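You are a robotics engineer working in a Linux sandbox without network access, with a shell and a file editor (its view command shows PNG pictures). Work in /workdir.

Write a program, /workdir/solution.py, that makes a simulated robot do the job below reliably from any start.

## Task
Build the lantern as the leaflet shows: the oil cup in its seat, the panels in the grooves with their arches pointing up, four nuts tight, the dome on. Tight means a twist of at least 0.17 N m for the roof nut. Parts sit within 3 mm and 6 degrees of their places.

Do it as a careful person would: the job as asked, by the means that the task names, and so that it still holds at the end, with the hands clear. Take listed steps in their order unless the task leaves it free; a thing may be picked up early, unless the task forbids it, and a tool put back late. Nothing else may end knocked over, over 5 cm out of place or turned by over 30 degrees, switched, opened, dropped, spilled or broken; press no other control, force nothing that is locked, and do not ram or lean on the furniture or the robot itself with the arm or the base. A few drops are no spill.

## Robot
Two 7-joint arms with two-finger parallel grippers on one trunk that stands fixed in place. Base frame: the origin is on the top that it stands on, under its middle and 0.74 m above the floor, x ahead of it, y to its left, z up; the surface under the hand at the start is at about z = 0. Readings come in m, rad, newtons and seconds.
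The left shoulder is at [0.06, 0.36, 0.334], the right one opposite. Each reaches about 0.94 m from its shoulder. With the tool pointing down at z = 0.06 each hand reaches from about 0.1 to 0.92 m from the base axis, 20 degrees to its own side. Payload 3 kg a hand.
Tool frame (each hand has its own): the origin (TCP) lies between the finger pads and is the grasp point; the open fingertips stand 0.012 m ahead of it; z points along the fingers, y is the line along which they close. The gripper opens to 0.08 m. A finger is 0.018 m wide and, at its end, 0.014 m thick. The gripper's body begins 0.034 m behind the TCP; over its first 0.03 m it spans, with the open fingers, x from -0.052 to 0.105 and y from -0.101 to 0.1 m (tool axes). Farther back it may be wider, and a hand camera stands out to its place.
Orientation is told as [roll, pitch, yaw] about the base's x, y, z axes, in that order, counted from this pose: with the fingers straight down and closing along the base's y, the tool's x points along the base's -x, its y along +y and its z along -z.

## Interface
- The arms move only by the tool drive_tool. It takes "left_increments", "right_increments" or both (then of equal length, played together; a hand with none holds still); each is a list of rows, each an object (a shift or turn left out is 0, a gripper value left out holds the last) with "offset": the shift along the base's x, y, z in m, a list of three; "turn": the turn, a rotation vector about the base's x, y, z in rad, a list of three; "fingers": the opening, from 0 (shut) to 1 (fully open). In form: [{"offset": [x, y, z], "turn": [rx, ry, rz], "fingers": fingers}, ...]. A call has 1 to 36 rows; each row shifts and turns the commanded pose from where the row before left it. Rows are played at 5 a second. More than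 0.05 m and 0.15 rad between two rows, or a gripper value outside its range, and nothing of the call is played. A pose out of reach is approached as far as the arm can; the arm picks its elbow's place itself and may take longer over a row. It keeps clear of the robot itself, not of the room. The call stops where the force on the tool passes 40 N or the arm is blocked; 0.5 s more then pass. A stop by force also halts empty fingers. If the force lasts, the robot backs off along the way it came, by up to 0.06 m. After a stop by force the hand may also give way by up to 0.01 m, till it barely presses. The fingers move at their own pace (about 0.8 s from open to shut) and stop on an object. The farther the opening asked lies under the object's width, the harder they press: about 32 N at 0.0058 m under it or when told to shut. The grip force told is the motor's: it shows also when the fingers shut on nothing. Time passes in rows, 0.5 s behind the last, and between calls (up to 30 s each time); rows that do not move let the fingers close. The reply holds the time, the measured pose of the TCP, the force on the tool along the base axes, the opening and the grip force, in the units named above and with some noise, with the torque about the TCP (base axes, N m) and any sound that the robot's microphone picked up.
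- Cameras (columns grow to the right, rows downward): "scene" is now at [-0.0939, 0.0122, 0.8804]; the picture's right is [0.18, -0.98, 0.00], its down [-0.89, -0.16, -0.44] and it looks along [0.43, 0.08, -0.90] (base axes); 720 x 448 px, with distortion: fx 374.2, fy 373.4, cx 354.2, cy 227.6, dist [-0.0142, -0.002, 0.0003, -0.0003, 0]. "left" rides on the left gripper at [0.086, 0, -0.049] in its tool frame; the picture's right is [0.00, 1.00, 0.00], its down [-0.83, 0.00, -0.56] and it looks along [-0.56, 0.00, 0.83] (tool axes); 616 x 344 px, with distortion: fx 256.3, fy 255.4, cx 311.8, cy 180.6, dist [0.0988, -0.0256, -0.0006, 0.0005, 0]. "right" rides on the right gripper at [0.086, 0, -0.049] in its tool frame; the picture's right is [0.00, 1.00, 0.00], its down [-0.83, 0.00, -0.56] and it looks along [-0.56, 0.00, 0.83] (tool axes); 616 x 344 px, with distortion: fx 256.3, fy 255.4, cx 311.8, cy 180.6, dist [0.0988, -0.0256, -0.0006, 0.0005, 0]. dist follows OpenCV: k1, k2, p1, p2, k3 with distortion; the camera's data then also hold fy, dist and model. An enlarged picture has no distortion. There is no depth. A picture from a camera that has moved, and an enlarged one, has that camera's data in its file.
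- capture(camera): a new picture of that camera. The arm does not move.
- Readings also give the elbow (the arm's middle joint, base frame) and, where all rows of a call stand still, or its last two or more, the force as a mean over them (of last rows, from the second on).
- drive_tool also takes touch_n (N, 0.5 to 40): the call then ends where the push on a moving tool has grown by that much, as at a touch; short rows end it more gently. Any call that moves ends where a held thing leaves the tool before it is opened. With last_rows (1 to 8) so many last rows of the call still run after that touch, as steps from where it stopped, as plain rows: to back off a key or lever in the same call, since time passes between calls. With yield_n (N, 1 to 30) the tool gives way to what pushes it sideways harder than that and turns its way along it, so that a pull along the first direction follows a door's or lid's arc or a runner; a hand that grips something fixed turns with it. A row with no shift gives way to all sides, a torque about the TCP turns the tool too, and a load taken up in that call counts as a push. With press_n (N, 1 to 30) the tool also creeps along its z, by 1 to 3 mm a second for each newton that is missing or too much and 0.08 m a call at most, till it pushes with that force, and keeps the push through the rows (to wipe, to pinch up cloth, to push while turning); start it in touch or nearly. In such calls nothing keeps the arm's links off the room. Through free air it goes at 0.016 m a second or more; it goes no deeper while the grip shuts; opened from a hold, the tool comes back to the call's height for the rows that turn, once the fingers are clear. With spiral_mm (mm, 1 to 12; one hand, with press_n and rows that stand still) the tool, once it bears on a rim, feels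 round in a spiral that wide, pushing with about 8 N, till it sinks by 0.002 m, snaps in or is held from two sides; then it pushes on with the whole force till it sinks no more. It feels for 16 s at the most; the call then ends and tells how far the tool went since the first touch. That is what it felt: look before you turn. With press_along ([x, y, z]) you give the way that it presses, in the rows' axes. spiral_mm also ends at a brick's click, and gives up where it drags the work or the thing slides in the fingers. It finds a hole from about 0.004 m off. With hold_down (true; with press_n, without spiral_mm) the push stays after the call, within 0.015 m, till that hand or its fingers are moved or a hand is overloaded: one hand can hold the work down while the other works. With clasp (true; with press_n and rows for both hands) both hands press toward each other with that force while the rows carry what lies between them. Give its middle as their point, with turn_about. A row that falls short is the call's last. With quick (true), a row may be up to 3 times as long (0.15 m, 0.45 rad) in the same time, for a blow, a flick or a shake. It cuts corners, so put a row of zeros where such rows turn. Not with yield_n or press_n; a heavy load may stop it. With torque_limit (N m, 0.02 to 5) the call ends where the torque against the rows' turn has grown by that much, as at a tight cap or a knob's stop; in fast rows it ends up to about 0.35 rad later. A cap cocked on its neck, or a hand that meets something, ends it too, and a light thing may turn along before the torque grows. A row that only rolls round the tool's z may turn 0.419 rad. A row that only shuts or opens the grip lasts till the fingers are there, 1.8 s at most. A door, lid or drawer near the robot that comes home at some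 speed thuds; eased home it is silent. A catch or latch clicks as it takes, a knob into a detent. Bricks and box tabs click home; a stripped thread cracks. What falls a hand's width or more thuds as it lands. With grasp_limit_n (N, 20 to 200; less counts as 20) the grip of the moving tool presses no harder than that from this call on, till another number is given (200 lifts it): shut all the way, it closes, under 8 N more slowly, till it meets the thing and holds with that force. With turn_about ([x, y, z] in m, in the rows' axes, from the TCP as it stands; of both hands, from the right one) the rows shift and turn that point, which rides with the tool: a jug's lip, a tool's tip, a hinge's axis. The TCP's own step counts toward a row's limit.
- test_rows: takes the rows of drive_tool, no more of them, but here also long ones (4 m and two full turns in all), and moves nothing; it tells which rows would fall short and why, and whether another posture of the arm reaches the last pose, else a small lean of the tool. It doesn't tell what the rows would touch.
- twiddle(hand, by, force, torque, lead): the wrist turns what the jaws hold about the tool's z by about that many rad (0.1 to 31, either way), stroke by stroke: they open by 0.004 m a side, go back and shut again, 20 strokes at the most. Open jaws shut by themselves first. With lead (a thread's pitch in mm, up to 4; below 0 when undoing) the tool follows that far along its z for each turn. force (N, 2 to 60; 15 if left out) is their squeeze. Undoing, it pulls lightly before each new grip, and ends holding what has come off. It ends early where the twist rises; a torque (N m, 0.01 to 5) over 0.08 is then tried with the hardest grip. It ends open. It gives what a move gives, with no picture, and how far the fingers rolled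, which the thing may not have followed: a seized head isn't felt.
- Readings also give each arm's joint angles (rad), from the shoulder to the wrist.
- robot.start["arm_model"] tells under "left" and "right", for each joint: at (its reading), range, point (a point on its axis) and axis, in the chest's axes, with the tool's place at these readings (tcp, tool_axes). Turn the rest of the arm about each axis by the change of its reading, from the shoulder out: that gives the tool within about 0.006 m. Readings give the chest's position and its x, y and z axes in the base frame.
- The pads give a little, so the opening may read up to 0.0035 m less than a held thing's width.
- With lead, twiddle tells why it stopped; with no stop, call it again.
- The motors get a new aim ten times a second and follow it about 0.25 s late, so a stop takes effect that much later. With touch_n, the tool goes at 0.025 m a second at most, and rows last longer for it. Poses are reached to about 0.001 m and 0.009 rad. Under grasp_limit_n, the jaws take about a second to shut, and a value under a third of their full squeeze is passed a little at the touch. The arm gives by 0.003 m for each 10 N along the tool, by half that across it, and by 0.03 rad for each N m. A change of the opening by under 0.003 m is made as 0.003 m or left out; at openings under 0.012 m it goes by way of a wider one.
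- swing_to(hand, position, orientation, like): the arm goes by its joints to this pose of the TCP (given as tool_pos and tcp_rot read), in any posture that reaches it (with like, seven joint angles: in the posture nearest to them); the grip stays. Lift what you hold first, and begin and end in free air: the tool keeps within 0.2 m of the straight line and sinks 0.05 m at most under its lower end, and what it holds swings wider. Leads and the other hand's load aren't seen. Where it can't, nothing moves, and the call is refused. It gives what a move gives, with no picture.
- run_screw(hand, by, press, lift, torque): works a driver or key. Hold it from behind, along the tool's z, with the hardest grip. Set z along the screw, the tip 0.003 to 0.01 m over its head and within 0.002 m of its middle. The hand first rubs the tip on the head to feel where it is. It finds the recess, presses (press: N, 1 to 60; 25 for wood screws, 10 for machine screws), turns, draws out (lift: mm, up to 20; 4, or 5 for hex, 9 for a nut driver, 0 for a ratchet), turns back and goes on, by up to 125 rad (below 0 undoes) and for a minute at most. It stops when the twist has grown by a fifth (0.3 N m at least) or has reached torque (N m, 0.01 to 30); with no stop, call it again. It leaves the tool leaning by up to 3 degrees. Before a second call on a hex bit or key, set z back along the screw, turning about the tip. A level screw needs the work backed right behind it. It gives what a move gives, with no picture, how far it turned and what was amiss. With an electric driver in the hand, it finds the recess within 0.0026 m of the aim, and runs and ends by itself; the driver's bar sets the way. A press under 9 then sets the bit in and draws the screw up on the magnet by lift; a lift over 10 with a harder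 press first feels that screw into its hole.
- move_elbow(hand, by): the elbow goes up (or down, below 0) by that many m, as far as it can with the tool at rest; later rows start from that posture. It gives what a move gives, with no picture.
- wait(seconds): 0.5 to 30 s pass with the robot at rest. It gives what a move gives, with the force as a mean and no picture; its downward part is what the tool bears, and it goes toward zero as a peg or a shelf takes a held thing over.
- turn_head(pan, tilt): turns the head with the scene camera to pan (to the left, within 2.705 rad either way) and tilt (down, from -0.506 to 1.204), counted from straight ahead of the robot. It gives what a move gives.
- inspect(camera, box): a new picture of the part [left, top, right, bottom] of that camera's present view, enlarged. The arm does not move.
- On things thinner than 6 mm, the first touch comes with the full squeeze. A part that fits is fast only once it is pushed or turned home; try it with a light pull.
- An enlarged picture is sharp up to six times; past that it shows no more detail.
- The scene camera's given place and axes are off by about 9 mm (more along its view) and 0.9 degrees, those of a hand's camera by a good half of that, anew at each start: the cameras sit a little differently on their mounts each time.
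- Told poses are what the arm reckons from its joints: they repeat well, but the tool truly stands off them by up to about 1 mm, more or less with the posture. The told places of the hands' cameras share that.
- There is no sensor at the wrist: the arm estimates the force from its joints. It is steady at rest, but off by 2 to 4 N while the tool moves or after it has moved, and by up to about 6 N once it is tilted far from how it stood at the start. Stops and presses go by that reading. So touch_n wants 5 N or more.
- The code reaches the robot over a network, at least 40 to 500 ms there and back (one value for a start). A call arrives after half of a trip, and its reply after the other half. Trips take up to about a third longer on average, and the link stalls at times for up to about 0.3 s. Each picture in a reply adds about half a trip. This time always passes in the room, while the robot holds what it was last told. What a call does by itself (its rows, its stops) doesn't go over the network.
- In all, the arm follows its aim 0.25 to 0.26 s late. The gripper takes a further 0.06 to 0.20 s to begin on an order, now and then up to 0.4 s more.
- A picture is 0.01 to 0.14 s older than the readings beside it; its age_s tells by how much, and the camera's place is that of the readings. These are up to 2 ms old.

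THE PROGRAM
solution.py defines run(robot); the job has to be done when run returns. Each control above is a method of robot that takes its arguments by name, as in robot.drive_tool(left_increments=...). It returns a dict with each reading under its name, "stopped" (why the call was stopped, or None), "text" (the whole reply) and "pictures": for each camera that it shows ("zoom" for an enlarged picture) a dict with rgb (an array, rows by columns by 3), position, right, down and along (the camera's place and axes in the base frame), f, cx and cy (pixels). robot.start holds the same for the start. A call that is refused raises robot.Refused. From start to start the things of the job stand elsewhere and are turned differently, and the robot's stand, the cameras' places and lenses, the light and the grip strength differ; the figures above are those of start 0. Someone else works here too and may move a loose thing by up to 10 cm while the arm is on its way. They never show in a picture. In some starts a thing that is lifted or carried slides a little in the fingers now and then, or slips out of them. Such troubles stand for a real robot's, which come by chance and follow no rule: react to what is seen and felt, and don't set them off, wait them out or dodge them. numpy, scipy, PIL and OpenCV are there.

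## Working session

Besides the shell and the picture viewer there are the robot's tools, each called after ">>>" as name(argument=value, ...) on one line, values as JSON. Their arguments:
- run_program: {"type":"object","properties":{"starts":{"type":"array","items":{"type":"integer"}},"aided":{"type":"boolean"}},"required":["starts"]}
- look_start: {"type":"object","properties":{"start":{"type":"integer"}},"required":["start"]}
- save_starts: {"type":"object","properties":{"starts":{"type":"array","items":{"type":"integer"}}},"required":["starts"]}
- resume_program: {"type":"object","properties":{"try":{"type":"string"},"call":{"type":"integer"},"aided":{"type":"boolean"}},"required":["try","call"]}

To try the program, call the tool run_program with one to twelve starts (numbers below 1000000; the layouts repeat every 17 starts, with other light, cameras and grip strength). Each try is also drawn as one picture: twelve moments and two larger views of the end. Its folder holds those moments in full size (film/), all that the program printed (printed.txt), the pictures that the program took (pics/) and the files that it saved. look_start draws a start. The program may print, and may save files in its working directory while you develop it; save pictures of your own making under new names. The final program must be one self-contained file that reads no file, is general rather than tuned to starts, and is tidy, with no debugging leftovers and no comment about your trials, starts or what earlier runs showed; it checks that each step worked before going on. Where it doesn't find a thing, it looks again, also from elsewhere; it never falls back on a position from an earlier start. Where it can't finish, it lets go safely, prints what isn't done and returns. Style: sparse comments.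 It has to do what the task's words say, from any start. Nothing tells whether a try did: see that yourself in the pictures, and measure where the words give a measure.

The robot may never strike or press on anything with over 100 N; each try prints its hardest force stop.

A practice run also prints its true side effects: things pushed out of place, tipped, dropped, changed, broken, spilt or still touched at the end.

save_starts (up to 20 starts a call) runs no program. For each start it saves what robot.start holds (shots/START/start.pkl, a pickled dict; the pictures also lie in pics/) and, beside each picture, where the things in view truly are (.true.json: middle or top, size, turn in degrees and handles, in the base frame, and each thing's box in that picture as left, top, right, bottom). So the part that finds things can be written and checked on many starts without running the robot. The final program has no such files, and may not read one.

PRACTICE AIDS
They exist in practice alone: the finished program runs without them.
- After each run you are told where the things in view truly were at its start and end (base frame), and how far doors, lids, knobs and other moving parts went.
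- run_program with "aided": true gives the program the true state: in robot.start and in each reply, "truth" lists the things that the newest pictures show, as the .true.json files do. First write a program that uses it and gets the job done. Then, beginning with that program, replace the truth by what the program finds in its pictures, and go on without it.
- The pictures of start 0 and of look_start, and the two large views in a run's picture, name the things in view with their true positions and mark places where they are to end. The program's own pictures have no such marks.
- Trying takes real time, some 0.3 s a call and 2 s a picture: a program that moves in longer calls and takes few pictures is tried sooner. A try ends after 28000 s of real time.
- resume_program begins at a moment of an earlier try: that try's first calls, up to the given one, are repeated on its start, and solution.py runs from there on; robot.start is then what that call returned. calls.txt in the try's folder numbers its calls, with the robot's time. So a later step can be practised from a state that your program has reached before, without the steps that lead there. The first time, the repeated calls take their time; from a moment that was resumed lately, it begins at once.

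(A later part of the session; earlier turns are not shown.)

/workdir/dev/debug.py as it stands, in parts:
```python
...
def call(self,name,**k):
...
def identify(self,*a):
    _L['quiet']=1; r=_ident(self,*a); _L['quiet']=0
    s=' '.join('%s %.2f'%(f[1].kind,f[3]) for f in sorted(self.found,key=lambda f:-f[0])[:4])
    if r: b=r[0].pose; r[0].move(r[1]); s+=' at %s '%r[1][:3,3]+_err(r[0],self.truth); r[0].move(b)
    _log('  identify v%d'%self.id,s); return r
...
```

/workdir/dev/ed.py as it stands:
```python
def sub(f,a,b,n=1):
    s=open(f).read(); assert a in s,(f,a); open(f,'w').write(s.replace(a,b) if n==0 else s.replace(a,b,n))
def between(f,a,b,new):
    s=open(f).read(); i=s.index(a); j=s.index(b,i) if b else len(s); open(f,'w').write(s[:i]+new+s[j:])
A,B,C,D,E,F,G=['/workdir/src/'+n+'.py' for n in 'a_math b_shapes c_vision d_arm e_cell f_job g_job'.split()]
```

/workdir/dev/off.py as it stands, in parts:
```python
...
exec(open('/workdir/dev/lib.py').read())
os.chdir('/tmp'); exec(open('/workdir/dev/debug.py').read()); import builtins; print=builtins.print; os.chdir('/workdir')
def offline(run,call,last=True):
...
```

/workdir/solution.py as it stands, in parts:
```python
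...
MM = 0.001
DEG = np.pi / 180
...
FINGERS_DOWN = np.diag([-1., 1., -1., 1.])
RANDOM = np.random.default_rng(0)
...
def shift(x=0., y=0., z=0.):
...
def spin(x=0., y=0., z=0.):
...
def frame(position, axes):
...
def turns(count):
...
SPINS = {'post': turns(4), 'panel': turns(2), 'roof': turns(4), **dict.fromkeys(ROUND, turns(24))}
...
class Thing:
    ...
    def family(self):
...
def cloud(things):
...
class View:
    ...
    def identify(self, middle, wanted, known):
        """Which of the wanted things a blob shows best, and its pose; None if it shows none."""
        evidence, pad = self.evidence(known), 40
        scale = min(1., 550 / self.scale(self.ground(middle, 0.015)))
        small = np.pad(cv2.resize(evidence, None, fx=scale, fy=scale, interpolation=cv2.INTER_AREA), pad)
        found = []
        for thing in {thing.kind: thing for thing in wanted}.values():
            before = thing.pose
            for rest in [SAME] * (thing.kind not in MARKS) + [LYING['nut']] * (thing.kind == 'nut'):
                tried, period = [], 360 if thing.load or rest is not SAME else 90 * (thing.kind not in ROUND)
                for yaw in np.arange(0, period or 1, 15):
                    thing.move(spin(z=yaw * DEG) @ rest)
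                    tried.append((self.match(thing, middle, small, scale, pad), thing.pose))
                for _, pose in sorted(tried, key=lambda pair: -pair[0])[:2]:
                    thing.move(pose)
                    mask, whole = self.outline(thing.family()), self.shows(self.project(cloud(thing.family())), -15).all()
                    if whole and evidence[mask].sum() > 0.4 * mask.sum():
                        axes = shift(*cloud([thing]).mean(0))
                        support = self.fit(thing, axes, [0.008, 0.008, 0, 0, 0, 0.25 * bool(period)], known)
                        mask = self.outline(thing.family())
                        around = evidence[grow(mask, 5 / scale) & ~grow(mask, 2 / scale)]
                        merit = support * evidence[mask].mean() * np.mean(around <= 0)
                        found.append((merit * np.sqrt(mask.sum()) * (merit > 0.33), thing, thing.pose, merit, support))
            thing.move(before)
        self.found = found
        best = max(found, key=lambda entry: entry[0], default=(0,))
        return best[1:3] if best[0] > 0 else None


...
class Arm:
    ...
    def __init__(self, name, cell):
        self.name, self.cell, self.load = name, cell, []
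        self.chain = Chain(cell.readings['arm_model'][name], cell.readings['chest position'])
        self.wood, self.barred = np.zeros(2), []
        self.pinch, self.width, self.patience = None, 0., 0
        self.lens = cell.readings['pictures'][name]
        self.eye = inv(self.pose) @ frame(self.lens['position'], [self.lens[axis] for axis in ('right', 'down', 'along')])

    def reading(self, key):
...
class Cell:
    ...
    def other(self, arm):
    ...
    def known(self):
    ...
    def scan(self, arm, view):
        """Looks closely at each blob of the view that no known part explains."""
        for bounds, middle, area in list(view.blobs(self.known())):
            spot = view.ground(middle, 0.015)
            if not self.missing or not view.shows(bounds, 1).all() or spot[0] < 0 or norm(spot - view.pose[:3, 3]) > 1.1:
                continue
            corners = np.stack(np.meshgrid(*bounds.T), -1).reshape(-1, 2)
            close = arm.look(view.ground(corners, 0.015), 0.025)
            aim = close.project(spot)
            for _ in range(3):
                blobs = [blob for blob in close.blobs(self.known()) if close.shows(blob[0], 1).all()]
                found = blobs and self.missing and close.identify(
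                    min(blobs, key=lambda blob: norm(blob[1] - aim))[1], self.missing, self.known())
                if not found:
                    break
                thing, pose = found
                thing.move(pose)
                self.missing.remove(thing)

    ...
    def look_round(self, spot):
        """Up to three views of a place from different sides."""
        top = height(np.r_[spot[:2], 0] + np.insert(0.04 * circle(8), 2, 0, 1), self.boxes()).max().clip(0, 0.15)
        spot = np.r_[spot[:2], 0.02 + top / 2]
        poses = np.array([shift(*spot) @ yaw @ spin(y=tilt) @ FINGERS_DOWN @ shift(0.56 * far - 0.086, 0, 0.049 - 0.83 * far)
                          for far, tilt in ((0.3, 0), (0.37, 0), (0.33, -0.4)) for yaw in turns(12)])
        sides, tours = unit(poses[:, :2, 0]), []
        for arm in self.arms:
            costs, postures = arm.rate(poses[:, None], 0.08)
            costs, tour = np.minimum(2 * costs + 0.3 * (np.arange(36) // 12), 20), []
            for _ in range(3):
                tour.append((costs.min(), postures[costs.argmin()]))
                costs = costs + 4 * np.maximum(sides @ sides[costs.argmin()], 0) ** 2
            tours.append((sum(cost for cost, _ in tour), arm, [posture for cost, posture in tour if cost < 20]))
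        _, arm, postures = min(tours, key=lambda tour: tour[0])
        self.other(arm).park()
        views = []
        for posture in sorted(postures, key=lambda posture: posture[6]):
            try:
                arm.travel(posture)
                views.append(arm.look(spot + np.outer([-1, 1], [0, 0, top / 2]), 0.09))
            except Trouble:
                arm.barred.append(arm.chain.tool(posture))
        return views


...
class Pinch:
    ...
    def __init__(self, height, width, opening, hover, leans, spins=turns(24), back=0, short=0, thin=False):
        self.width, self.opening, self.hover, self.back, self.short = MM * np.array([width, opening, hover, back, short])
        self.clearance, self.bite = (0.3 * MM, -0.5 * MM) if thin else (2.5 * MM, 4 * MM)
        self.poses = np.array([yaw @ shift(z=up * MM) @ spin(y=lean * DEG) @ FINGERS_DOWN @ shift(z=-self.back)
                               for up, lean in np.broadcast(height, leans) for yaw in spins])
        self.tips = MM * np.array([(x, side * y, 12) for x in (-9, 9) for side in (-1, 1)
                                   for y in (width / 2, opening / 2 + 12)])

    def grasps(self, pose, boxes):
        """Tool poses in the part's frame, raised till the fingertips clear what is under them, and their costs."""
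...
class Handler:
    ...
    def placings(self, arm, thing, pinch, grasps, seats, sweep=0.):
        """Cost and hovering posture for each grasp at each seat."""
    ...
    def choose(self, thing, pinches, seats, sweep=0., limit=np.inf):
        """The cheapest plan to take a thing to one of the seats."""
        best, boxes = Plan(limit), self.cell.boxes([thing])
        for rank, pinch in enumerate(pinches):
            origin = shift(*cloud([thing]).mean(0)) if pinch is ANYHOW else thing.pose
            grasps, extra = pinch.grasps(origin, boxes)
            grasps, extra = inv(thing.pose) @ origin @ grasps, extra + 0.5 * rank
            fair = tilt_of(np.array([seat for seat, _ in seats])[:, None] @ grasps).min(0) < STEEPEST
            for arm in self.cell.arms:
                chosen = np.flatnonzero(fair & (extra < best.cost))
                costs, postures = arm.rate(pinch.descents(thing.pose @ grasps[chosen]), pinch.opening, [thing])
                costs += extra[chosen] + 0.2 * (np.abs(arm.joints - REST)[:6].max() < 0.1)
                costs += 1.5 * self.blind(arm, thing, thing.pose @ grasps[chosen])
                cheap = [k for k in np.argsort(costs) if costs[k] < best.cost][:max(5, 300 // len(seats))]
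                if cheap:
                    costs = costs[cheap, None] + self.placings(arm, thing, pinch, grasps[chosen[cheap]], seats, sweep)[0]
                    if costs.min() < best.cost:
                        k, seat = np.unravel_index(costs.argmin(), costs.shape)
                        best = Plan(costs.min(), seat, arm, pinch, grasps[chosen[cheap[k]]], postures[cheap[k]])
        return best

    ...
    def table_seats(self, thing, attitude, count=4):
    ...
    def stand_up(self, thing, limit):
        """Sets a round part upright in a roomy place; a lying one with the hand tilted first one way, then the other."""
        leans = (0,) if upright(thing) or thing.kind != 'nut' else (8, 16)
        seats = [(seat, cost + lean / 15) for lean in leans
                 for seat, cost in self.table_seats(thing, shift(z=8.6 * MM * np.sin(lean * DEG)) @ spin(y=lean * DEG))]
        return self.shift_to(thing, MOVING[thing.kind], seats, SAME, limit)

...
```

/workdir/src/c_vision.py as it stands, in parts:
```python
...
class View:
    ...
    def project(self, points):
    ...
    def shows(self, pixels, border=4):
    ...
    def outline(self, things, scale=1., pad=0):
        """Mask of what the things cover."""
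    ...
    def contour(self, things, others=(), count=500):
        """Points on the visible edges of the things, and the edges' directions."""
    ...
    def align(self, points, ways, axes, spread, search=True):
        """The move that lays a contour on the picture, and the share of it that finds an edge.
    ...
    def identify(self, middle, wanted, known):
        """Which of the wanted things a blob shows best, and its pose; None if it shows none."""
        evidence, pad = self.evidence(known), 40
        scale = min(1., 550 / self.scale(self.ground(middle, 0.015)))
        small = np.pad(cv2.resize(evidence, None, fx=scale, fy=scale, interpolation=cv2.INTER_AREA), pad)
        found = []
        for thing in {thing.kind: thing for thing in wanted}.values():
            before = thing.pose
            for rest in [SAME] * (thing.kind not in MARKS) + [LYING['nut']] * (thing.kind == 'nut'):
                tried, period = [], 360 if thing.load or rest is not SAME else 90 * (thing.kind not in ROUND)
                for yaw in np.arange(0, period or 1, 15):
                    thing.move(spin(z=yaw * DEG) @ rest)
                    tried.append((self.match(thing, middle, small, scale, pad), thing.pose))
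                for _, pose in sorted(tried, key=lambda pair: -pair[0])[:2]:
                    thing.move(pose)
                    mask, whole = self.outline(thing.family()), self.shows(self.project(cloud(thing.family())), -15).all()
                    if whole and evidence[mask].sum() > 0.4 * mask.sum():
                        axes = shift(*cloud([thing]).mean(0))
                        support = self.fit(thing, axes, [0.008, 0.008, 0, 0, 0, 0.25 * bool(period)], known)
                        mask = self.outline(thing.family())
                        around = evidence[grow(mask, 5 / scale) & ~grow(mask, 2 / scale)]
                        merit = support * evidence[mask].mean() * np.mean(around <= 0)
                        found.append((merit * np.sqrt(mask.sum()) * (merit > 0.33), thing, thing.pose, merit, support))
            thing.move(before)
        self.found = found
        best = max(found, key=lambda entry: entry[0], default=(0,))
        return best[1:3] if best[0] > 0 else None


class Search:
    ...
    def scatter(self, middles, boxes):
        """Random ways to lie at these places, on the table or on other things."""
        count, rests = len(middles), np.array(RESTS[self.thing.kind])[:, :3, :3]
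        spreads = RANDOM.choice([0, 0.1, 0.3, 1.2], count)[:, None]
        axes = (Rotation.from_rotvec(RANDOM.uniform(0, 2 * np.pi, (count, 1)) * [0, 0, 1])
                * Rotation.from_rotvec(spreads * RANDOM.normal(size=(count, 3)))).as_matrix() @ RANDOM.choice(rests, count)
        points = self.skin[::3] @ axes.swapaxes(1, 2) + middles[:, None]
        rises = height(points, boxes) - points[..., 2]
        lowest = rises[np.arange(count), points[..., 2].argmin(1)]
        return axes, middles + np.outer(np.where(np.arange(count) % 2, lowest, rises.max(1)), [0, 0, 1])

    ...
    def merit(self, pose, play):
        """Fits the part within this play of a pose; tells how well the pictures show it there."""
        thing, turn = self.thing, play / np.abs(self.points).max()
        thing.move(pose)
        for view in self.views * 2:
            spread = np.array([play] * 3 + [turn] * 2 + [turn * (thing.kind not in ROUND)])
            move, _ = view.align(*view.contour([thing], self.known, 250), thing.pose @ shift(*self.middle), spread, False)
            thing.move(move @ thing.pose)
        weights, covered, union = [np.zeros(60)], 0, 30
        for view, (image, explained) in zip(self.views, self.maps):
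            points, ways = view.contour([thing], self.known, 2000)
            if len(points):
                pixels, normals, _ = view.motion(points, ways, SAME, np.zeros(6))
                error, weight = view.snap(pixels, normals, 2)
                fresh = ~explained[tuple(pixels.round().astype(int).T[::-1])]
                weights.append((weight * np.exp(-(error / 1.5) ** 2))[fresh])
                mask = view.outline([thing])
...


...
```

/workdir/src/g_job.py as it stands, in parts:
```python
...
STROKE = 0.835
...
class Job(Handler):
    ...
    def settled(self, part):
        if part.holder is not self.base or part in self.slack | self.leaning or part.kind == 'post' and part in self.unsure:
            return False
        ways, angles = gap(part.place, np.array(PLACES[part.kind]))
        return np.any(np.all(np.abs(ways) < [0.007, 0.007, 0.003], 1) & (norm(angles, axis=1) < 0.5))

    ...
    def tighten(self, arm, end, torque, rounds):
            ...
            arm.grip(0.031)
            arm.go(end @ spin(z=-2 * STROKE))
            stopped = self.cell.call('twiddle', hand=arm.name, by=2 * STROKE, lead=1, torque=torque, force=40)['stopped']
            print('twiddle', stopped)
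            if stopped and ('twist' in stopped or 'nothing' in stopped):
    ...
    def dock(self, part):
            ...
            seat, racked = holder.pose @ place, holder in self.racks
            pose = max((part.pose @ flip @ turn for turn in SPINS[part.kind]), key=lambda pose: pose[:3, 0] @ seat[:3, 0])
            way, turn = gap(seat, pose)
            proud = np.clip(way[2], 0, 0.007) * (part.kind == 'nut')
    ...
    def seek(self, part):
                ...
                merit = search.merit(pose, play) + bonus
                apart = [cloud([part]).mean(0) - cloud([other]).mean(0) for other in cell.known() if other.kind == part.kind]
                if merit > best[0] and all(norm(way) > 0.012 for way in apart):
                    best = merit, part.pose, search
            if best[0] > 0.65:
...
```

```bash
cd /workdir; cat > mk.sh <<'E'
#!/bin/sh
cd /workdir; if [ "$1" = final ]; then cat src/*.py | grep -v '# dev$' > solution.py; else cat src/*.py dev/debug.py $1 > solution.py; fi; python3 -m py_compile solution.py
E
sed -i -E "/print\(('site'|part.kind, '(left|felt)'|'twiddle'|'panels')/ s/$/  # dev/" src/g_job.py
sed -i -E "/self.found = found|self.parts = np.conc/ s/$/  # dev/" src/c_vision.py
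cat > /tmp/e.py <<'E'
exec(open('/workdir/dev/ed.py').read())
sub(C,"""                    mask, whole = self.outline(thing.family()), self.shows(self.project(cloud(thing.family())), -15).all()
""","""                    mask = self.outline(thing.family())
                    whole = self.shows(self.project(cloud(thing.family())), -15).all()
""")
sub(C,"thing, thing.pose, merit, support))","thing, thing.pose, merit))")
sub(C,"""        axes = (Rotation.from_rotvec(RANDOM.uniform(0, 2 * np.pi, (count, 1)) * [0, 0, 1])
                * Rotation.from_rotvec(spreads * RANDOM.normal(size=(count, 3)))).as_matrix() @ RANDOM.choice(rests, count)
""","""        yaws = Rotation.from_rotvec(RANDOM.uniform(0, 2 * np.pi, (count, 1)) * [0, 0, 1])
        leans = Rotation.from_rotvec(spreads * RANDOM.normal(size=(count, 3)))
        axes = (yaws * leans).as_matrix() @ RANDOM.choice(rests, count)
""")
sub(C,"""            move, _ = view.align(*view.contour([thing], self.known, 250), thing.pose @ shift(*self.middle), spread, False)
""","""            axes = thing.pose @ shift(*self.middle)
            move, _ = view.align(*view.contour([thing], self.known, 250), axes, spread, False)
""")
sub(D,"""        self.eye = inv(self.pose) @ frame(self.lens['position'], [self.lens[axis] for axis in ('right', 'down', 'along')])
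""","""        axes = [self.lens[axis] for axis in ('right', 'down', 'along')]
        self.eye = inv(self.pose) @ frame(self.lens['position'], axes)
""")
sub(E,"""            if not self.missing or not view.shows(bounds, 1).all() or spot[0] < 0 or norm(spot - view.pose[:3, 3]) > 1.1:
""","""            remote = spot[0] < 0 or norm(spot - view.pose[:3, 3]) > 1.1
            if remote or not self.missing or not view.shows(bounds, 1).all():
""")
sub(E,"""        poses = np.array([shift(*spot) @ yaw @ spin(y=tilt) @ FINGERS_DOWN @ shift(0.56 * far - 0.086, 0, 0.049 - 0.83 * far)
                          for far, tilt in ((0.3, 0), (0.37, 0), (0.33, -0.4)) for yaw in turns(12)])
""","""        stances = [spin(y=tilt) @ FINGERS_DOWN @ shift(0.56 * far - 0.086, 0, 0.049 - 0.83 * far)
                   for far, tilt in ((0.3, 0), (0.37, 0), (0.33, -0.4))]
        poses = np.array([shift(*spot) @ yaw @ stance for stance in stances for yaw in turns(12)])
""")
sub(F,"""        self.width, self.opening, self.hover, self.back, self.short = MM * np.array([width, opening, hover, back, short])
""","""        self.width, self.opening = width * MM, opening * MM
        self.hover, self.back, self.short = hover * MM, back * MM, short * MM
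""")
sub(F,"""                    costs = costs[cheap, None] + self.placings(arm, thing, pinch, grasps[chosen[cheap]], seats, sweep)[0]
""","""                    later = self.placings(arm, thing, pinch, grasps[chosen[cheap]], seats, sweep)[0]
                    costs = costs[cheap, None] + later
""")
sub(F,"""        seats = [(seat, cost + lean / 15) for lean in leans
                 for seat, cost in self.table_seats(thing, shift(z=8.6 * MM * np.sin(lean * DEG)) @ spin(y=lean * DEG))]
""","""        stances = {lean: shift(z=8.6 * MM * np.sin(lean * DEG)) @ spin(y=lean * DEG) for lean in leans}
        seats = [(seat, cost + lean / 15) for lean in leans for seat, cost in self.table_seats(thing, stances[lean])]
""")
sub(G,"""        if part.holder is not self.base or part in self.slack | self.leaning or part.kind == 'post' and part in self.unsure:
            return False
""","""        doubted = part in self.slack | self.leaning or part.kind == 'post' and part in self.unsure
        if doubted or part.holder is not self.base:
            return False
""")
sub(G,"""            stopped = self.cell.call('twiddle', hand=arm.name, by=2 * STROKE, lead=1, torque=torque, force=40)['stopped']
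""","""            reply = self.cell.call('twiddle', hand=arm.name, by=2 * STROKE, lead=1, torque=torque, force=40)
            stopped = reply['stopped']
""")
sub(G,"""            pose = max((part.pose @ flip @ turn for turn in SPINS[part.kind]), key=lambda pose: pose[:3, 0] @ seat[:3, 0])
""","""            poses = [part.pose @ flip @ turn for turn in SPINS[part.kind]]
            pose = max(poses, key=lambda pose: pose[:3, 0] @ seat[:3, 0])
""")
sub(G,"""                apart = [cloud([part]).mean(0) - cloud([other]).mean(0) for other in cell.known() if other.kind == part.kind]
                if merit > best[0] and all(norm(way) > 0.012 for way in apart):
""","""                twins = [cloud([other]).mean(0) for other in cell.known() if other.kind == part.kind]
                if merit > best[0] and all(norm(cloud([part]).mean(0) - twin) > 0.012 for twin in twins):
""")
E
python3 /tmp/e.py; ./mk.sh final; awk 'length>120 {print FILENAME": "FNR": "length}' solution.py; grep -n "found\b" src/c_vision.py; ./mk.sh; python3 dev/kin.py 3 2>&1 | tail -3
```

```text
solution.py: 1317: 121
solution.py: 1461: 121
225:        found = []
243:                        found.append((merit * np.sqrt(mask.sum()) * (merit > 0.33), thing, thing.pose, merit))
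245:        self.found = found  # dev
246:        best = max(found, key=lambda entry: entry[0], default=(0,))
332:        found, levers = [], np.sqrt(np.sum(self.points ** 2, 1)[:, None] - self.points ** 2).max(0)
347:            found += leaders
348:        return found
3 OK 82s 426 !moved nut [ 0.48 -0.41]
```

```bash
cd /workdir; ./mk.sh final; sed -n '1317p;1461p' solution.py; cat > /tmp/e.py <<'E'
exec(open('/workdir/dev/ed.py').read())
sub(C,"thing, thing.pose, merit))","thing, thing.pose))")
sub(C,"return best[1:3] if","return best[1:] if")
sub('/workdir/dev/debug.py',"(f[1].kind,f[3])","(f[1].kind,f[0])")
E
python3 /tmp/e.py; ./mk.sh
```

```text
        if support < 0.25 or not shown.any() or view.masks()[1][shown].mean() > (0.45 if thing.kind == 'panel' else 0.3):
        """Sets a round part upright in a roomy place; a lying one with the hand tilted first one way, then the other."""
```

>>> run_program(starts=[79,80,81,82,83,84,85,86,87,88,89,90], aided=true)

```text
start 79: the program ran to its end; ended at 2179 s after 983 calls; force stops 0; side effects: none; picture: runs/046_start79/film.png
truly, at the start (base frame, m): lantern base middle [0.45, 0.021, 0.009], turned -126.0 degrees; oil cup middle [0.26, -0.09, 0.013], turned -122.0 degrees; lantern roof middle [0.464, -0.188, 0.009], turned -85.0 degrees; grooved post middle [0.249, 0.3, 0.064], turned -125.0 degrees; pierced panel middle [0.375, 0.223, 0.052], turned -107.0 degrees; grooved post middle [0.219, 0.258, 0.064], turned -125.0 degrees; pierced panel middle [0.413, 0.212, 0.052], turned -107.0 degrees; grooved post middle [0.19, 0.215, 0.064], turned -125.0 degrees; pierced panel middle [0.451, 0.2, 0.052], turned -107.0 degrees; grooved post middle [0.16, 0.172, 0.064],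 turned -125.0 degrees; pierced panel middle [0.49, 0.188, 0.052], turned -107.0 degrees; lantern dome middle [0.355, -0.403, 0.039], turned 165.0 degrees; roof nut middle [0.211, -0.325, 0.012], turned 178.0 degrees; roof nut middle [0.312, -0.186, 0.012], turned -77.0 degrees; roof nut middle [0.348, -0.278, 0.012], turned 53.0 degrees; roof nut middle [0.166, -0.064, 0.012], turned -168.0 degrees
truly, at the end (base frame, m): lantern base middle [0.45, 0.02, 0.009], turned -126.0 degrees; lantern roof middle [0.45, 0.022, 0.114], turned 144.0 degrees; grooved post middle [0.508, 0.029, 0.06], turned 140.0 degrees; pierced panel middle [0.426, -0.013, 0.059], turned 145.0 degrees; grooved post middle [0.393, 0.012, 0.06], turned -40.0 degrees; pierced panel middle [0.417, 0.045, 0.059], turned -126.0 degrees; grooved post middle [0.459, -0.037, 0.06], turned 50.0 degrees; pierced panel middle [0.483, -0.003, 0.059], turned -126.0 degrees; grooved post middle [0.441, 0.078, 0.06], turned -130.0 degrees; pierced panel middle [0.475, 0.053, 0.059], turned -35.0 degrees; lantern dome middle [0.45, 0.021, 0.155], turned 10.0 degrees; roof nut middle [0.441, 0.078, 0.125], turned -15.0 degrees; roof nut middle [0.393, 0.012, 0.125], turned -85.0 degrees; roof nut middle [0.459, -0.037, 0.125], turned -70.0 degrees; roof nut middle [0.508, 0.029, 0.125], turned -138.0 degrees

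start 80: the program ran to its end; ended at 1635 s after 736 calls; force stops 0; side effects: none; picture: runs/046_start80/film.png
truly, at the start (base frame, m): lantern base middle [0.29, 0.02, 0.009], turned -161.0 degrees; oil cup middle [0.455, -0.103, 0.013], turned 20.0 degrees; lantern roof middle [0.295, -0.197, 0.009], turned -91.0 degrees; grooved post middle [0.233, 0.319, 0.064], turned -94.0 degrees; pierced panel middle [0.409, 0.232, 0.052], turned -86.0 degrees; grooved post middle [0.229, 0.267, 0.064], turned -94.0 degrees; pierced panel middle [0.449, 0.234, 0.052], turned -86.0 degrees; grooved post middle [0.226, 0.215, 0.064], turned -94.0 degrees; pierced panel middle [0.488, 0.237, 0.052], turned -86.0 degrees; grooved post middle [0.222, 0.163, 0.064], turned -94.0 degrees; pierced panel middle [0.528, 0.239, 0.052], turned -86.0 degrees; lantern dome middle [0.312, -0.366, 0.039], turned -36.0 degrees; roof nut middle [0.397, -0.292, 0.012], turned -127.0 degrees; roof nut middle [0.444, -0.194, 0.012], turned 118.0 degrees; roof nut middle [0.34, -0.416, 0.012], turned -99.0 degrees; roof nut middle [0.452, -0.329, 0.012], turned -81.0 degrees
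truly, at the end (base frame, m): lantern base middle [0.289, 0.019, 0.009], turned -162.0 degrees; lantern roof middle [0.289, 0.019, 0.114], turned -162.0 degrees; grooved post middle [0.237, 0.045, 0.06], turned -75.0 degrees; pierced panel middle [0.25, 0.006, 0.059], turned -71.0 degrees; grooved post middle [0.341, -0.007, 0.06], turned 104.0 degrees; pierced panel middle [0.302, -0.02, 0.059], turned -161.0 degrees; grooved post middle [0.263, -0.032, 0.06], turned 15.0 degrees; lantern dome middle [0.289, 0.019, 0.155], turned -48.0 degrees; roof nut middle [0.237, 0.045, 0.126], turned -18.0 degrees; roof nut middle [0.315, 0.071, 0.125], turned -4.0 degrees; roof nut middle [0.341, -0.007, 0.125], turned -155.0 degrees; roof nut middle [0.263, -0.032, 0.126], turned 118.0 degrees

start 81: the program ran to its end; ended at 1446 s after 636 calls; force stops 0; side effects: none; picture: runs/046_start81/film.png
truly, at the start (base frame, m): lantern base middle [0.359, 0.181, 0.009], turned -32.0 degrees; oil cup middle [0.479, 0.23, 0.013], turned 138.0 degrees; lantern roof middle [0.364, -0.06, 0.009], turned 153.0 degrees; grooved post middle [0.283, 0.5, 0.064], turned -85.0 degrees; pierced panel middle [0.507, 0.423, 0.052], turned -67.0 degrees; grooved post middle [0.287, 0.448, 0.064], turned -85.0 degrees; pierced panel middle [0.544, 0.438, 0.052], turned -67.0 degrees; grooved post middle [0.291, 0.396, 0.064], turned -85.0 degrees; pierced panel middle [0.581, 0.454, 0.052], turned -67.0 degrees; grooved post middle [0.295, 0.344, 0.064], turned -85.0 degrees; pierced panel middle [0.618, 0.469, 0.052], turned -67.0 degrees; lantern dome middle [0.425, -0.213, 0.039], turned -88.0 degrees; roof nut middle [0.17, 0.121, 0.012], turned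 11.0 degrees; roof nut middle [0.164, -0.047, 0.012], turned 74.0 degrees; roof nut middle [0.564, 0.21, 0.012], turned -165.0 degrees; roof nut middle [0.241, 0.2, 0.012], turned 162.0 degrees
truly, at the end (base frame, m): lantern base middle [0.36, 0.18, 0.009], turned -32.0 degrees; oil cup middle [0.36, 0.181, 0.026], turned 46.0 degrees; lantern roof middle [0.359, 0.181, 0.114], turned 58.0 degrees; grooved post middle [0.416, 0.194, 0.06], turned 145.0 degrees; pierced panel middle [0.394, 0.159, 0.059], turned -121.0 degrees; grooved post middle [0.346, 0.237, 0.06], turned -126.0 degrees; pierced panel middle [0.382, 0.215, 0.059], turned -31.0 degrees; grooved post middle [0.373, 0.124, 0.06], turned 55.0 degrees; pierced panel middle [0.338, 0.145, 0.059], turned -31.0 degrees; grooved post middle [0.303, 0.167, 0.06], turned -35.0 degrees; pierced panel middle [0.325, 0.202, 0.059], turned -121.0 degrees; lantern dome middle [0.359, 0.18, 0.155], turned 120.0 degrees; roof nut middle [0.303, 0.168, 0.125], turned 55.0 degrees; roof nut middle [0.416, 0.194, 0.125], turned 124.0 degrees; roof nut middle [0.346, 0.237, 0.126], turned 73.0 degrees; roof nut middle [0.373, 0.124, 0.125], turned -125.0 degrees

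start 82: the program ran to its end; ended at 1543 s after 732 calls; force stops 0; side effects: none; picture: runs/046_start82/film.png
truly, at the start (base frame, m): lantern base middle [0.183, -0.181, 0.009], turned -144.0 degrees; oil cup middle [0.434, -0.272, 0.013], turned 2.0 degrees; lantern roof middle [0.479, -0.1, 0.009], turned -152.0 degrees; grooved post middle [0.142, 0.188, 0.064], turned -78.0 degrees; pierced panel middle [0.486, 0.052, 0.052], turned -90.0 degrees; grooved post middle [0.153, 0.137, 0.064], turned -78.0 degrees; pierced panel middle [0.526, 0.052, 0.052], turned -90.0 degrees; grooved post middle [0.164, 0.086, 0.064], turned -78.0 degrees; pierced panel middle [0.566, 0.052, 0.052], turned -90.0 degrees; grooved post middle [0.175, 0.036, 0.064], turned -78.0 degrees; pierced panel middle [0.606, 0.051, 0.052], turned -90.0 degrees; lantern dome middle [0.478, -0.358, 0.039], turned 13.0 degrees; roof nut middle [0.641, -0.202, 0.012], turned 175.0 degrees; roof nut middle [0.354, -0.248, 0.012], turned 54.0 degrees; roof nut middle [0.343, -0.165, 0.012], turned 12.0 degrees; roof nut middle [0.334, -0.51, 0.012], turned 137.0 degrees
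truly, at the end (base frame, m): lantern base middle [0.28, -0.096, 0.009], turned -149.0 degrees; oil cup middle [0.28, -0.096, 0.026], turned 17.0 degrees; lantern roof middle [0.28, -0.096, 0.114], turned 121.0 degrees; grooved post middle [0.224, -0.082, 0.06], turned -63.0 degrees; pierced panel middle [0.245, -0.117, 0.059], turned -58.0 degrees; grooved post middle [0.295, -0.04, 0.06], turned -153.0 degrees; pierced panel middle [0.259, -0.061, 0.059], turned 32.0 degrees; grooved post middle [0.336, -0.111, 0.06], turned 117.0 degrees; pierced panel middle [0.315, -0.076, 0.059], turned 121.0 degrees; grooved post middle [0.266, -0.152, 0.06], turned 27.0 degrees; pierced panel middle [0.301, -0.132, 0.059], turned 31.0 degrees; lantern dome middle [0.28, -0.095, 0.155], turned -16.0 degrees; roof nut middle [0.266, -0.152, 0.125], turned 164.0 degrees; roof nut middle [0.224, -0.082, 0.125], turned -160.0 degrees; roof nut middle [0.295, -0.04, 0.125], turned 70.0 degrees; roof nut middle [0.336, -0.111, 0.125], turned 55.0 degrees

start 83: the program ran to its end; ended at 1600 s after 704 calls; force stops 0; side effects: none; picture: runs/046_start83/film.png
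truly, at the start (base frame, m): lantern base middle [0.293, 0.132, 0.009], turned 10.0 degrees; oil cup middle [0.248, -0.086, 0.013], turned 48.0 degrees; lantern roof middle [0.435, -0.057, 0.009], turned 77.0 degrees; grooved post middle [0.273, 0.396, 0.064], turned -101.0 degrees; pierced panel middle [0.461, 0.39, 0.052], turned -98.0 degrees; grooved post middle [0.263, 0.345, 0.064], turned -101.0 degrees; pierced panel middle [0.501, 0.384, 0.052], turned -98.0 degrees; grooved post middle [0.253, 0.294, 0.064], turned -101.0 degrees; pierced panel middle [0.541, 0.379, 0.052], turned -98.0 degrees; grooved post middle [0.243, 0.243, 0.064], turned -101.0 degrees; pierced panel middle [0.58, 0.373, 0.052], turned -98.0 degrees; lantern dome middle [0.415, -0.308, 0.039], turned 165.0 degrees; roof nut middle [0.329, -0.168, 0.012], turned 11.0 degrees; roof nut middle [0.399, -0.205, 0.012], turned -77.0 degrees; roof nut middle [0.433, 0.16, 0.012], turned 38.0 degrees; roof nut middle [0.474, -0.234, 0.012], turned 74.0 degrees
truly, at the end (base frame, m): lantern base middle [0.293, 0.132, 0.009], turned 10.0 degrees; oil cup middle [0.292, 0.132, 0.026], turned -77.0 degrees; lantern roof middle [0.292, 0.133, 0.114], turned 10.0 degrees; grooved post middle [0.34, 0.099, 0.06], turned 96.0 degrees; pierced panel middle [0.286, 0.173, 0.059], turned -170.0 degrees; grooved post middle [0.326, 0.18, 0.06], turned -174.0 degrees; pierced panel middle [0.252, 0.125, 0.059], turned 101.0 degrees; grooved post middle [0.245, 0.165, 0.06], turned -84.0 degrees; pierced panel middle [0.333, 0.139, 0.059], turned -79.0 degrees; grooved post middle [0.259, 0.085, 0.06], turned 6.0 degrees; pierced panel middle [0.3, 0.092, 0.059], turned -169.0 degrees; lantern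 dome middle [0.291, 0.132, 0.155], turned 160.0 degrees; roof nut middle [0.326, 0.18, 0.125], turned -54.0 degrees; roof nut middle [0.245, 0.165, 0.126], turned 140.0 degrees; roof nut middle [0.34, 0.099, 0.125], turned -89.0 degrees; roof nut middle [0.259, 0.085, 0.126], turned 157.0 degrees

start 84: the program ran to its end; ended at 1535 s after 694 calls; force stops 0; side effects: none; picture: runs/046_start84/film.png
truly, at the start (base frame, m): lantern base middle [0.353, 0.045, 0.009], turned 124.0 degrees; oil cup middle [0.407, -0.168, 0.013], turned -78.0 degrees; lantern roof middle [0.538, -0.058, 0.009], turned 65.0 degrees; grooved post middle [0.239, 0.421, 0.064], turned -98.0 degrees; pierced panel middle [0.329, 0.231, 0.052], turned -108.0 degrees; grooved post middle [0.232, 0.37, 0.064], turned -98.0 degrees; pierced panel middle [0.367, 0.219, 0.052], turned -108.0 degrees; grooved post middle [0.225, 0.318, 0.064], turned -98.0 degrees; pierced panel middle [0.406, 0.207, 0.052], turned -108.0 degrees; grooved post middle [0.218, 0.267, 0.064], turned -98.0 degrees; pierced panel middle [0.444, 0.194, 0.052], turned -108.0 degrees; lantern dome middle [0.288, -0.184, 0.039], turned 146.0 degrees; roof nut middle [0.214, 0.012, 0.012], turned -11.0 degrees; roof nut middle [0.215, -0.039, 0.012], turned 172.0 degrees; roof nut middle [0.261, -0.349, 0.012], turned 117.0 degrees; roof nut middle [0.384, -0.225, 0.012], turned 160.0 degrees
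truly, at the end (base frame, m): lantern base middle [0.351, 0.046, 0.009], turned 123.0 degrees; lantern roof middle [0.352, 0.046, 0.114], turned -147.0 degrees; grooved post middle [0.363, 0.102, 0.06], turned -149.0 degrees; pierced panel middle [0.386, 0.068, 0.059], turned 124.0 degrees; grooved post middle [0.408, 0.034, 0.06], turned 119.0 degrees; pierced panel middle [0.329, 0.081, 0.059], turned -146.0 degrees; grooved post middle [0.339, -0.01, 0.06], turned 31.0 degrees; pierced panel middle [0.374, 0.012, 0.059], turned -147.0 degrees; grooved post middle [0.295, 0.058, 0.06], turned -61.0 degrees; pierced panel middle [0.317, 0.024, 0.059], turned -56.0 degrees; lantern dome middle [0.352, 0.046, 0.155], turned 29.0 degrees; roof nut middle [0.363, 0.102, 0.126], turned 17.0 degrees; roof nut middle [0.408, 0.034, 0.126], turned -140.0 degrees; roof nut middle [0.34, -0.01, 0.126], turned 41.0 degrees; roof nut middle [0.295, 0.058, 0.126], turned 44.0 degrees

start 85: the program ran to its end; ended at 1560 s after 745 calls; force stops 0; side effects: none; picture: runs/046_start85/film.png
truly, at the start (base frame, m): lantern base middle [0.436, 0.186, 0.009], turned 117.0 degrees; oil cup middle [0.473, -0.128, 0.013], turned -3.0 degrees; lantern roof middle [0.437, 0.024, 0.009], turned -157.0 degrees; grooved post middle [0.251, 0.398, 0.064], turned -89.0 degrees; pierced panel middle [0.318, 0.419, 0.052], turned -90.0 degrees; grooved post middle [0.252, 0.346, 0.064], turned -89.0 degrees; pierced panel middle [0.358, 0.419, 0.052], turned -90.0 degrees; grooved post middle [0.252, 0.294, 0.064], turned -89.0 degrees; pierced panel middle [0.398, 0.419, 0.052], turned -90.0 degrees; grooved post middle [0.253, 0.242, 0.064], turned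 -89.0 degrees; pierced panel middle [0.438, 0.42, 0.052], turned -90.0 degrees; lantern dome middle [0.366, -0.313, 0.039], turned 72.0 degrees; roof nut middle [0.26, -0.088, 0.012], turned -47.0 degrees; roof nut middle [0.474, -0.229, 0.012], turned -112.0 degrees; roof nut middle [0.173, -0.201, 0.012], turned 14.0 degrees; roof nut middle [0.239, 0.006, 0.012], turned -176.0 degrees
truly, at the end (base frame, m): lantern base middle [0.436, 0.186, 0.009], turned 117.0 degrees; lantern roof middle [0.436, 0.186, 0.114], turned -62.0 degrees; grooved post middle [0.454, 0.241, 0.06], turned -156.0 degrees; pierced panel middle [0.4, 0.167, 0.059], turned -62.0 degrees; grooved post middle [0.381, 0.204, 0.06], turned -67.0 degrees; pierced panel middle [0.455, 0.15, 0.059], turned 28.0 degrees; grooved post middle [0.491, 0.169, 0.06], turned 114.0 degrees; pierced panel middle [0.418, 0.223, 0.059], turned -152.0 degrees; grooved post middle [0.419, 0.131, 0.06], turned 24.0 degrees; pierced panel middle [0.473, 0.205, 0.059], turned 117.0 degrees; lantern dome middle [0.436, 0.186, 0.155], turned 100.0 degrees; roof nut middle [0.491, 0.169, 0.126], turned -12.0 degrees; roof nut middle [0.382, 0.203, 0.126], turned -101.0 degrees; roof nut middle [0.454, 0.242, 0.125], turned -75.0 degrees; roof nut middle [0.419, 0.131, 0.126], turned -139.0 degrees

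start 86: the program ran to its end; ended at 1546 s after 708 calls; force stops 0; side effects: none; picture: runs/046_start86/film.png
truly, at the start (base frame, m): lantern base middle [0.611, 0.323, 0.009], turned -41.0 degrees; oil cup middle [0.39, 0.227, 0.013], turned 31.0 degrees; lantern roof middle [0.424, 0.047, 0.009], turned -91.0 degrees; pierced panel middle [0.325, 0.388, 0.052], turned -58.0 degrees; pierced panel middle [0.359, 0.409, 0.052], turned -58.0 degrees; pierced panel middle [0.393, 0.43, 0.052], turned -58.0 degrees; pierced panel middle [0.427, 0.451, 0.052], turned -58.0 degrees; lantern dome middle [0.5, 0.173, 0.039], turned -172.0 degrees; roof nut middle [0.46, -0.103, 0.012], turned -175.0 degrees; roof nut middle [0.274, 0.168, 0.012], turned 99.0 degrees; roof nut middle [0.22, 0.192, 0.012], turned 13.0 degrees; roof nut middle [0.087, 0.101, 0.012], turned -175.0 degrees; panel rack middle [0.374, 0.419, 0.011], turned -58.0 degrees; lantern leaflet middle [0.622, -0.238, 0.133], turned -92.0 degrees
truly, at the end (base frame, m): lantern base middle [0.548, 0.294, 0.009], turned -39.0 degrees; oil cup middle [0.548, 0.294, 0.026], turned 22.0 degrees; lantern roof middle [0.548, 0.295, 0.114], turned 51.0 degrees; grooved post middle [0.542, 0.351, 0.06], turned -133.0 degrees; pierced panel middle [0.516, 0.32, 0.059], turned -128.0 degrees; grooved post middle [0.606, 0.3, 0.06], turned 137.0 degrees; pierced panel middle [0.58, 0.268, 0.059], turned -129.0 degrees; grooved post middle [0.554, 0.236, 0.06], turned 47.0 degrees; pierced panel middle [0.574, 0.326, 0.059], turned -38.0 degrees; grooved post middle [0.491, 0.288, 0.06], turned -43.0 degrees; pierced panel middle [0.522, 0.262, 0.059], turned -38.0 degrees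; lantern dome middle [0.547, 0.295, 0.155], turned 13.0 degrees; roof nut middle [0.606, 0.3, 0.125], turned -39.0 degrees; roof nut middle [0.554, 0.236, 0.125], turned -21.0 degrees; roof nut middle [0.542, 0.351, 0.125], turned -135.0 degrees; roof nut middle [0.491, 0.288, 0.125], turned -31.0 degrees

start 87: the program ran to its end; ended at 1849 s after 739 calls; force stops 0; side effects: none; picture: runs/046_start87/film.png
truly, at the start (base frame, m): lantern base middle [0.37, 0.021, 0.009], turned -120.0 degrees; oil cup middle [0.232, 0.004, 0.013], turned -139.0 degrees; lantern roof middle [0.147, -0.131, 0.009], turned 147.0 degrees; grooved post middle [0.207, 0.276, 0.064], turned -87.0 degrees; pierced panel middle [0.399, 0.226, 0.052], turned -101.0 degrees; grooved post middle [0.21, 0.224, 0.064], turned -87.0 degrees; pierced panel middle [0.438, 0.219, 0.052], turned -101.0 degrees; grooved post middle [0.213, 0.172, 0.064], turned -87.0 degrees; pierced panel middle [0.478, 0.211, 0.052], turned -101.0 degrees; grooved post middle [0.215, 0.12, 0.064], turned -87.0 degrees; pierced panel middle [0.517, 0.203, 0.052], turned -101.0 degrees; lantern dome middle [0.261, -0.355, 0.039], turned 115.0 degrees; roof nut middle [0.439, -0.155, 0.012], turned -175.0 degrees; roof nut middle [0.375, -0.227, 0.012], turned 148.0 degrees; roof nut middle [0.25, -0.445, 0.012], turned -139.0 degrees; roof nut middle [0.259, -0.171, 0.012], turned -44.0 degrees
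truly, at the end (base frame, m): lantern base middle [0.371, 0.02, 0.009], turned -120.0 degrees; lantern roof middle [0.371, 0.02, 0.114], turned 151.0 degrees; grooved post middle [0.315, 0.005, 0.06], turned -33.0 degrees; pierced panel middle [0.391, 0.056, 0.059], turned 150.0 degrees; grooved post middle [0.427, 0.035, 0.06], turned 148.0 degrees; pierced panel middle [0.407, 0.0, 0.059], turned -119.0 degrees; grooved post middle [0.356, 0.076, 0.06], turned -122.0 degrees; pierced panel middle [0.335, 0.041, 0.059], turned 61.0 degrees; grooved post middle [0.386, -0.036, 0.06], turned 56.0 degrees; pierced panel middle [0.351, -0.016, 0.059], turned 151.0 degrees; lantern dome middle [0.371, 0.02, 0.155], turned -64.0 degrees; roof nut middle [0.315, 0.005, 0.126], turned -66.0 degrees; roof nut middle [0.386, -0.036, 0.125], turned -77.0 degrees; roof nut middle [0.427, 0.035, 0.125], turned 132.0 degrees; roof nut middle [0.355, 0.077, 0.126], turned -159.0 degrees

start 88: the program ran to its end; ended at 1504 s after 657 calls; force stops 0; side effects: none; picture: runs/046_start88/film.png
truly, at the start (base frame, m): lantern base middle [0.314, 0.006, 0.009], turned 80.0 degrees; oil cup middle [0.253, -0.341, 0.013], turned 7.0 degrees; lantern roof middle [0.534, -0.056, 0.009], turned -90.0 degrees; grooved post middle [0.231, 0.311, 0.064], turned -112.0 degrees; pierced panel middle [0.302, 0.27, 0.052], turned -91.0 degrees; grooved post middle [0.211, 0.262, 0.064], turned -112.0 degrees; pierced panel middle [0.342, 0.27, 0.052], turned -91.0 degrees; grooved post middle [0.192, 0.214, 0.064], turned -112.0 degrees; pierced panel middle [0.382, 0.269, 0.052], turned -91.0 degrees; grooved post middle [0.172, 0.166, 0.064], turned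 -112.0 degrees; pierced panel middle [0.422, 0.269, 0.052], turned -91.0 degrees; lantern dome middle [0.439, -0.507, 0.039], turned 62.0 degrees; roof nut middle [0.472, -0.418, 0.012], turned -160.0 degrees; roof nut middle [0.271, -0.201, 0.012], turned 26.0 degrees; roof nut middle [0.397, -0.161, 0.012], turned 119.0 degrees; roof nut middle [0.358, -0.229, 0.012], turned 151.0 degrees
truly, at the end (base frame, m): lantern base middle [0.314, 0.007, 0.009], turned 80.0 degrees; lantern roof middle [0.314, 0.007, 0.114], turned 171.0 degrees; grooved post middle [0.281, 0.054, 0.06], turned -103.0 degrees; grooved post middle [0.362, 0.04, 0.06], turned 166.0 degrees; pierced panel middle [0.355, 0.0, 0.059], turned -99.0 degrees; grooved post middle [0.348, -0.041, 0.06], turned 77.0 degrees; pierced panel middle [0.274, 0.013, 0.059], turned -98.0 degrees; grooved post middle [0.267, -0.027, 0.06], turned -12.0 degrees; pierced panel middle [0.308, -0.034, 0.059], turned -10.0 degrees; lantern dome middle [0.313, 0.007, 0.155], turned 127.0 degrees; roof nut middle [0.362, 0.04, 0.125], turned 132.0 degrees; roof nut middle [0.348, -0.041, 0.126], turned -91.0 degrees; roof nut middle [0.267, -0.027, 0.126], turned -158.0 degrees; roof nut middle [0.281, 0.054, 0.125], turned -73.0 degrees

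start 89: the program ran to its end; ended at 1599 s after 694 calls; force stops 0; side effects: none; picture: runs/046_start89/film.png
truly, at the start (base frame, m): lantern base middle [0.302, 0.08, 0.009], turned -31.0 degrees; oil cup middle [0.405, -0.207, 0.013], turned 143.0 degrees; lantern roof middle [0.333, -0.1, 0.009], turned -173.0 degrees; grooved post middle [0.264, 0.371, 0.064], turned -114.0 degrees; pierced panel middle [0.466, 0.288, 0.052], turned -104.0 degrees; grooved post middle [0.243, 0.323, 0.064], turned -114.0 degrees; pierced panel middle [0.505, 0.279, 0.052], turned -104.0 degrees; grooved post middle [0.223, 0.275, 0.064], turned -114.0 degrees; pierced panel middle [0.544, 0.269, 0.052], turned -104.0 degrees; grooved post middle [0.202, 0.228, 0.064], turned -114.0 degrees; pierced panel middle [0.583, 0.26, 0.052], turned -104.0 degrees; lantern dome middle [0.533, 0.002, 0.039], turned -57.0 degrees; roof nut middle [0.322, -0.227, 0.012], turned 19.0 degrees; roof nut middle [0.402, -0.391, 0.012], turned -52.0 degrees; roof nut middle [0.232, -0.091, 0.012], turned 19.0 degrees; roof nut middle [0.179, 0.044, 0.012], turned -130.0 degrees
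truly, at the end (base frame, m): lantern base middle [0.301, 0.08, 0.009], turned -32.0 degrees; lantern roof middle [0.301, 0.08, 0.114], turned -121.0 degrees; grooved post middle [0.288, 0.136, 0.06], turned -125.0 degrees; pierced panel middle [0.266, 0.102, 0.059], turned 59.0 degrees; grooved post middle [0.245, 0.067, 0.06], turned -36.0 degrees; pierced panel middle [0.323, 0.115, 0.059], turned 149.0 degrees; grooved post middle [0.314, 0.024, 0.06], turned 55.0 degrees; pierced panel middle [0.28, 0.045, 0.059], turned -31.0 degrees; grooved post middle [0.358, 0.093, 0.06], turned 145.0 degrees; pierced panel middle [0.336, 0.058, 0.059], turned -121.0 degrees; lantern dome middle [0.302, 0.08, 0.155], turned -149.0 degrees; roof nut middle [0.245, 0.066, 0.126], turned -23.0 degrees; roof nut middle [0.288, 0.136, 0.125], turned 165.0 degrees; roof nut middle [0.358, 0.093, 0.125], turned 57.0 degrees; roof nut middle [0.314, 0.024, 0.125], turned -121.0 degrees

start 90: the program ran to its end; ended at 1666 s after 689 calls; force stops 0; side effects: none; picture: runs/046_start90/film.png
truly, at the start (base frame, m): lantern base middle [0.376, -0.107, 0.009], turned 178.0 degrees; oil cup middle [0.197, -0.096, 0.013], turned -85.0 degrees; lantern roof middle [0.548, -0.047, 0.009], turned -95.0 degrees; grooved post middle [0.242, 0.28, 0.064], turned -119.0 degrees; pierced panel middle [0.471, 0.125, 0.052], turned -74.0 degrees; grooved post middle [0.216, 0.234, 0.064], turned -119.0 degrees; pierced panel middle [0.509, 0.136, 0.052], turned -74.0 degrees; grooved post middle [0.191, 0.189, 0.064], turned -119.0 degrees; pierced panel middle [0.547, 0.147, 0.052], turned -74.0 degrees; grooved post middle [0.166, 0.143, 0.064],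 turned -119.0 degrees; pierced panel middle [0.586, 0.159, 0.052], turned -74.0 degrees; lantern dome middle [0.305, -0.319, 0.039], turned 112.0 degrees; roof nut middle [0.254, -0.408, 0.012], turned -40.0 degrees; roof nut middle [0.456, -0.311, 0.012], turned 172.0 degrees; roof nut middle [0.248, -0.173, 0.012], turned -165.0 degrees; roof nut middle [0.3, -0.204, 0.012], turned 79.0 degrees
truly, at the end (base frame, m): lantern base middle [0.376, -0.106, 0.009], turned 178.0 degrees; lantern roof middle [0.376, -0.106, 0.114], turned 88.0 degrees; grooved post middle [0.337, -0.064, 0.06], turned -96.0 degrees; grooved post middle [0.416, -0.149, 0.06], turned 85.0 degrees; pierced panel middle [0.375, -0.147, 0.059], turned -2.0 degrees; grooved post middle [0.334, -0.145, 0.06], turned -5.0 degrees; pierced panel middle [0.335, -0.105, 0.059], turned -92.0 degrees; lantern dome middle [0.375, -0.106, 0.155], turned -86.0 degrees; roof nut middle [0.416, -0.149, 0.125], turned 155.0 degrees; roof nut middle [0.337, -0.064, 0.126], turned -104.0 degrees; roof nut middle [0.419, -0.067, 0.125], turned -141.0 degrees; roof nut middle [0.334, -0.145, 0.126], turned -42.0 degrees
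```

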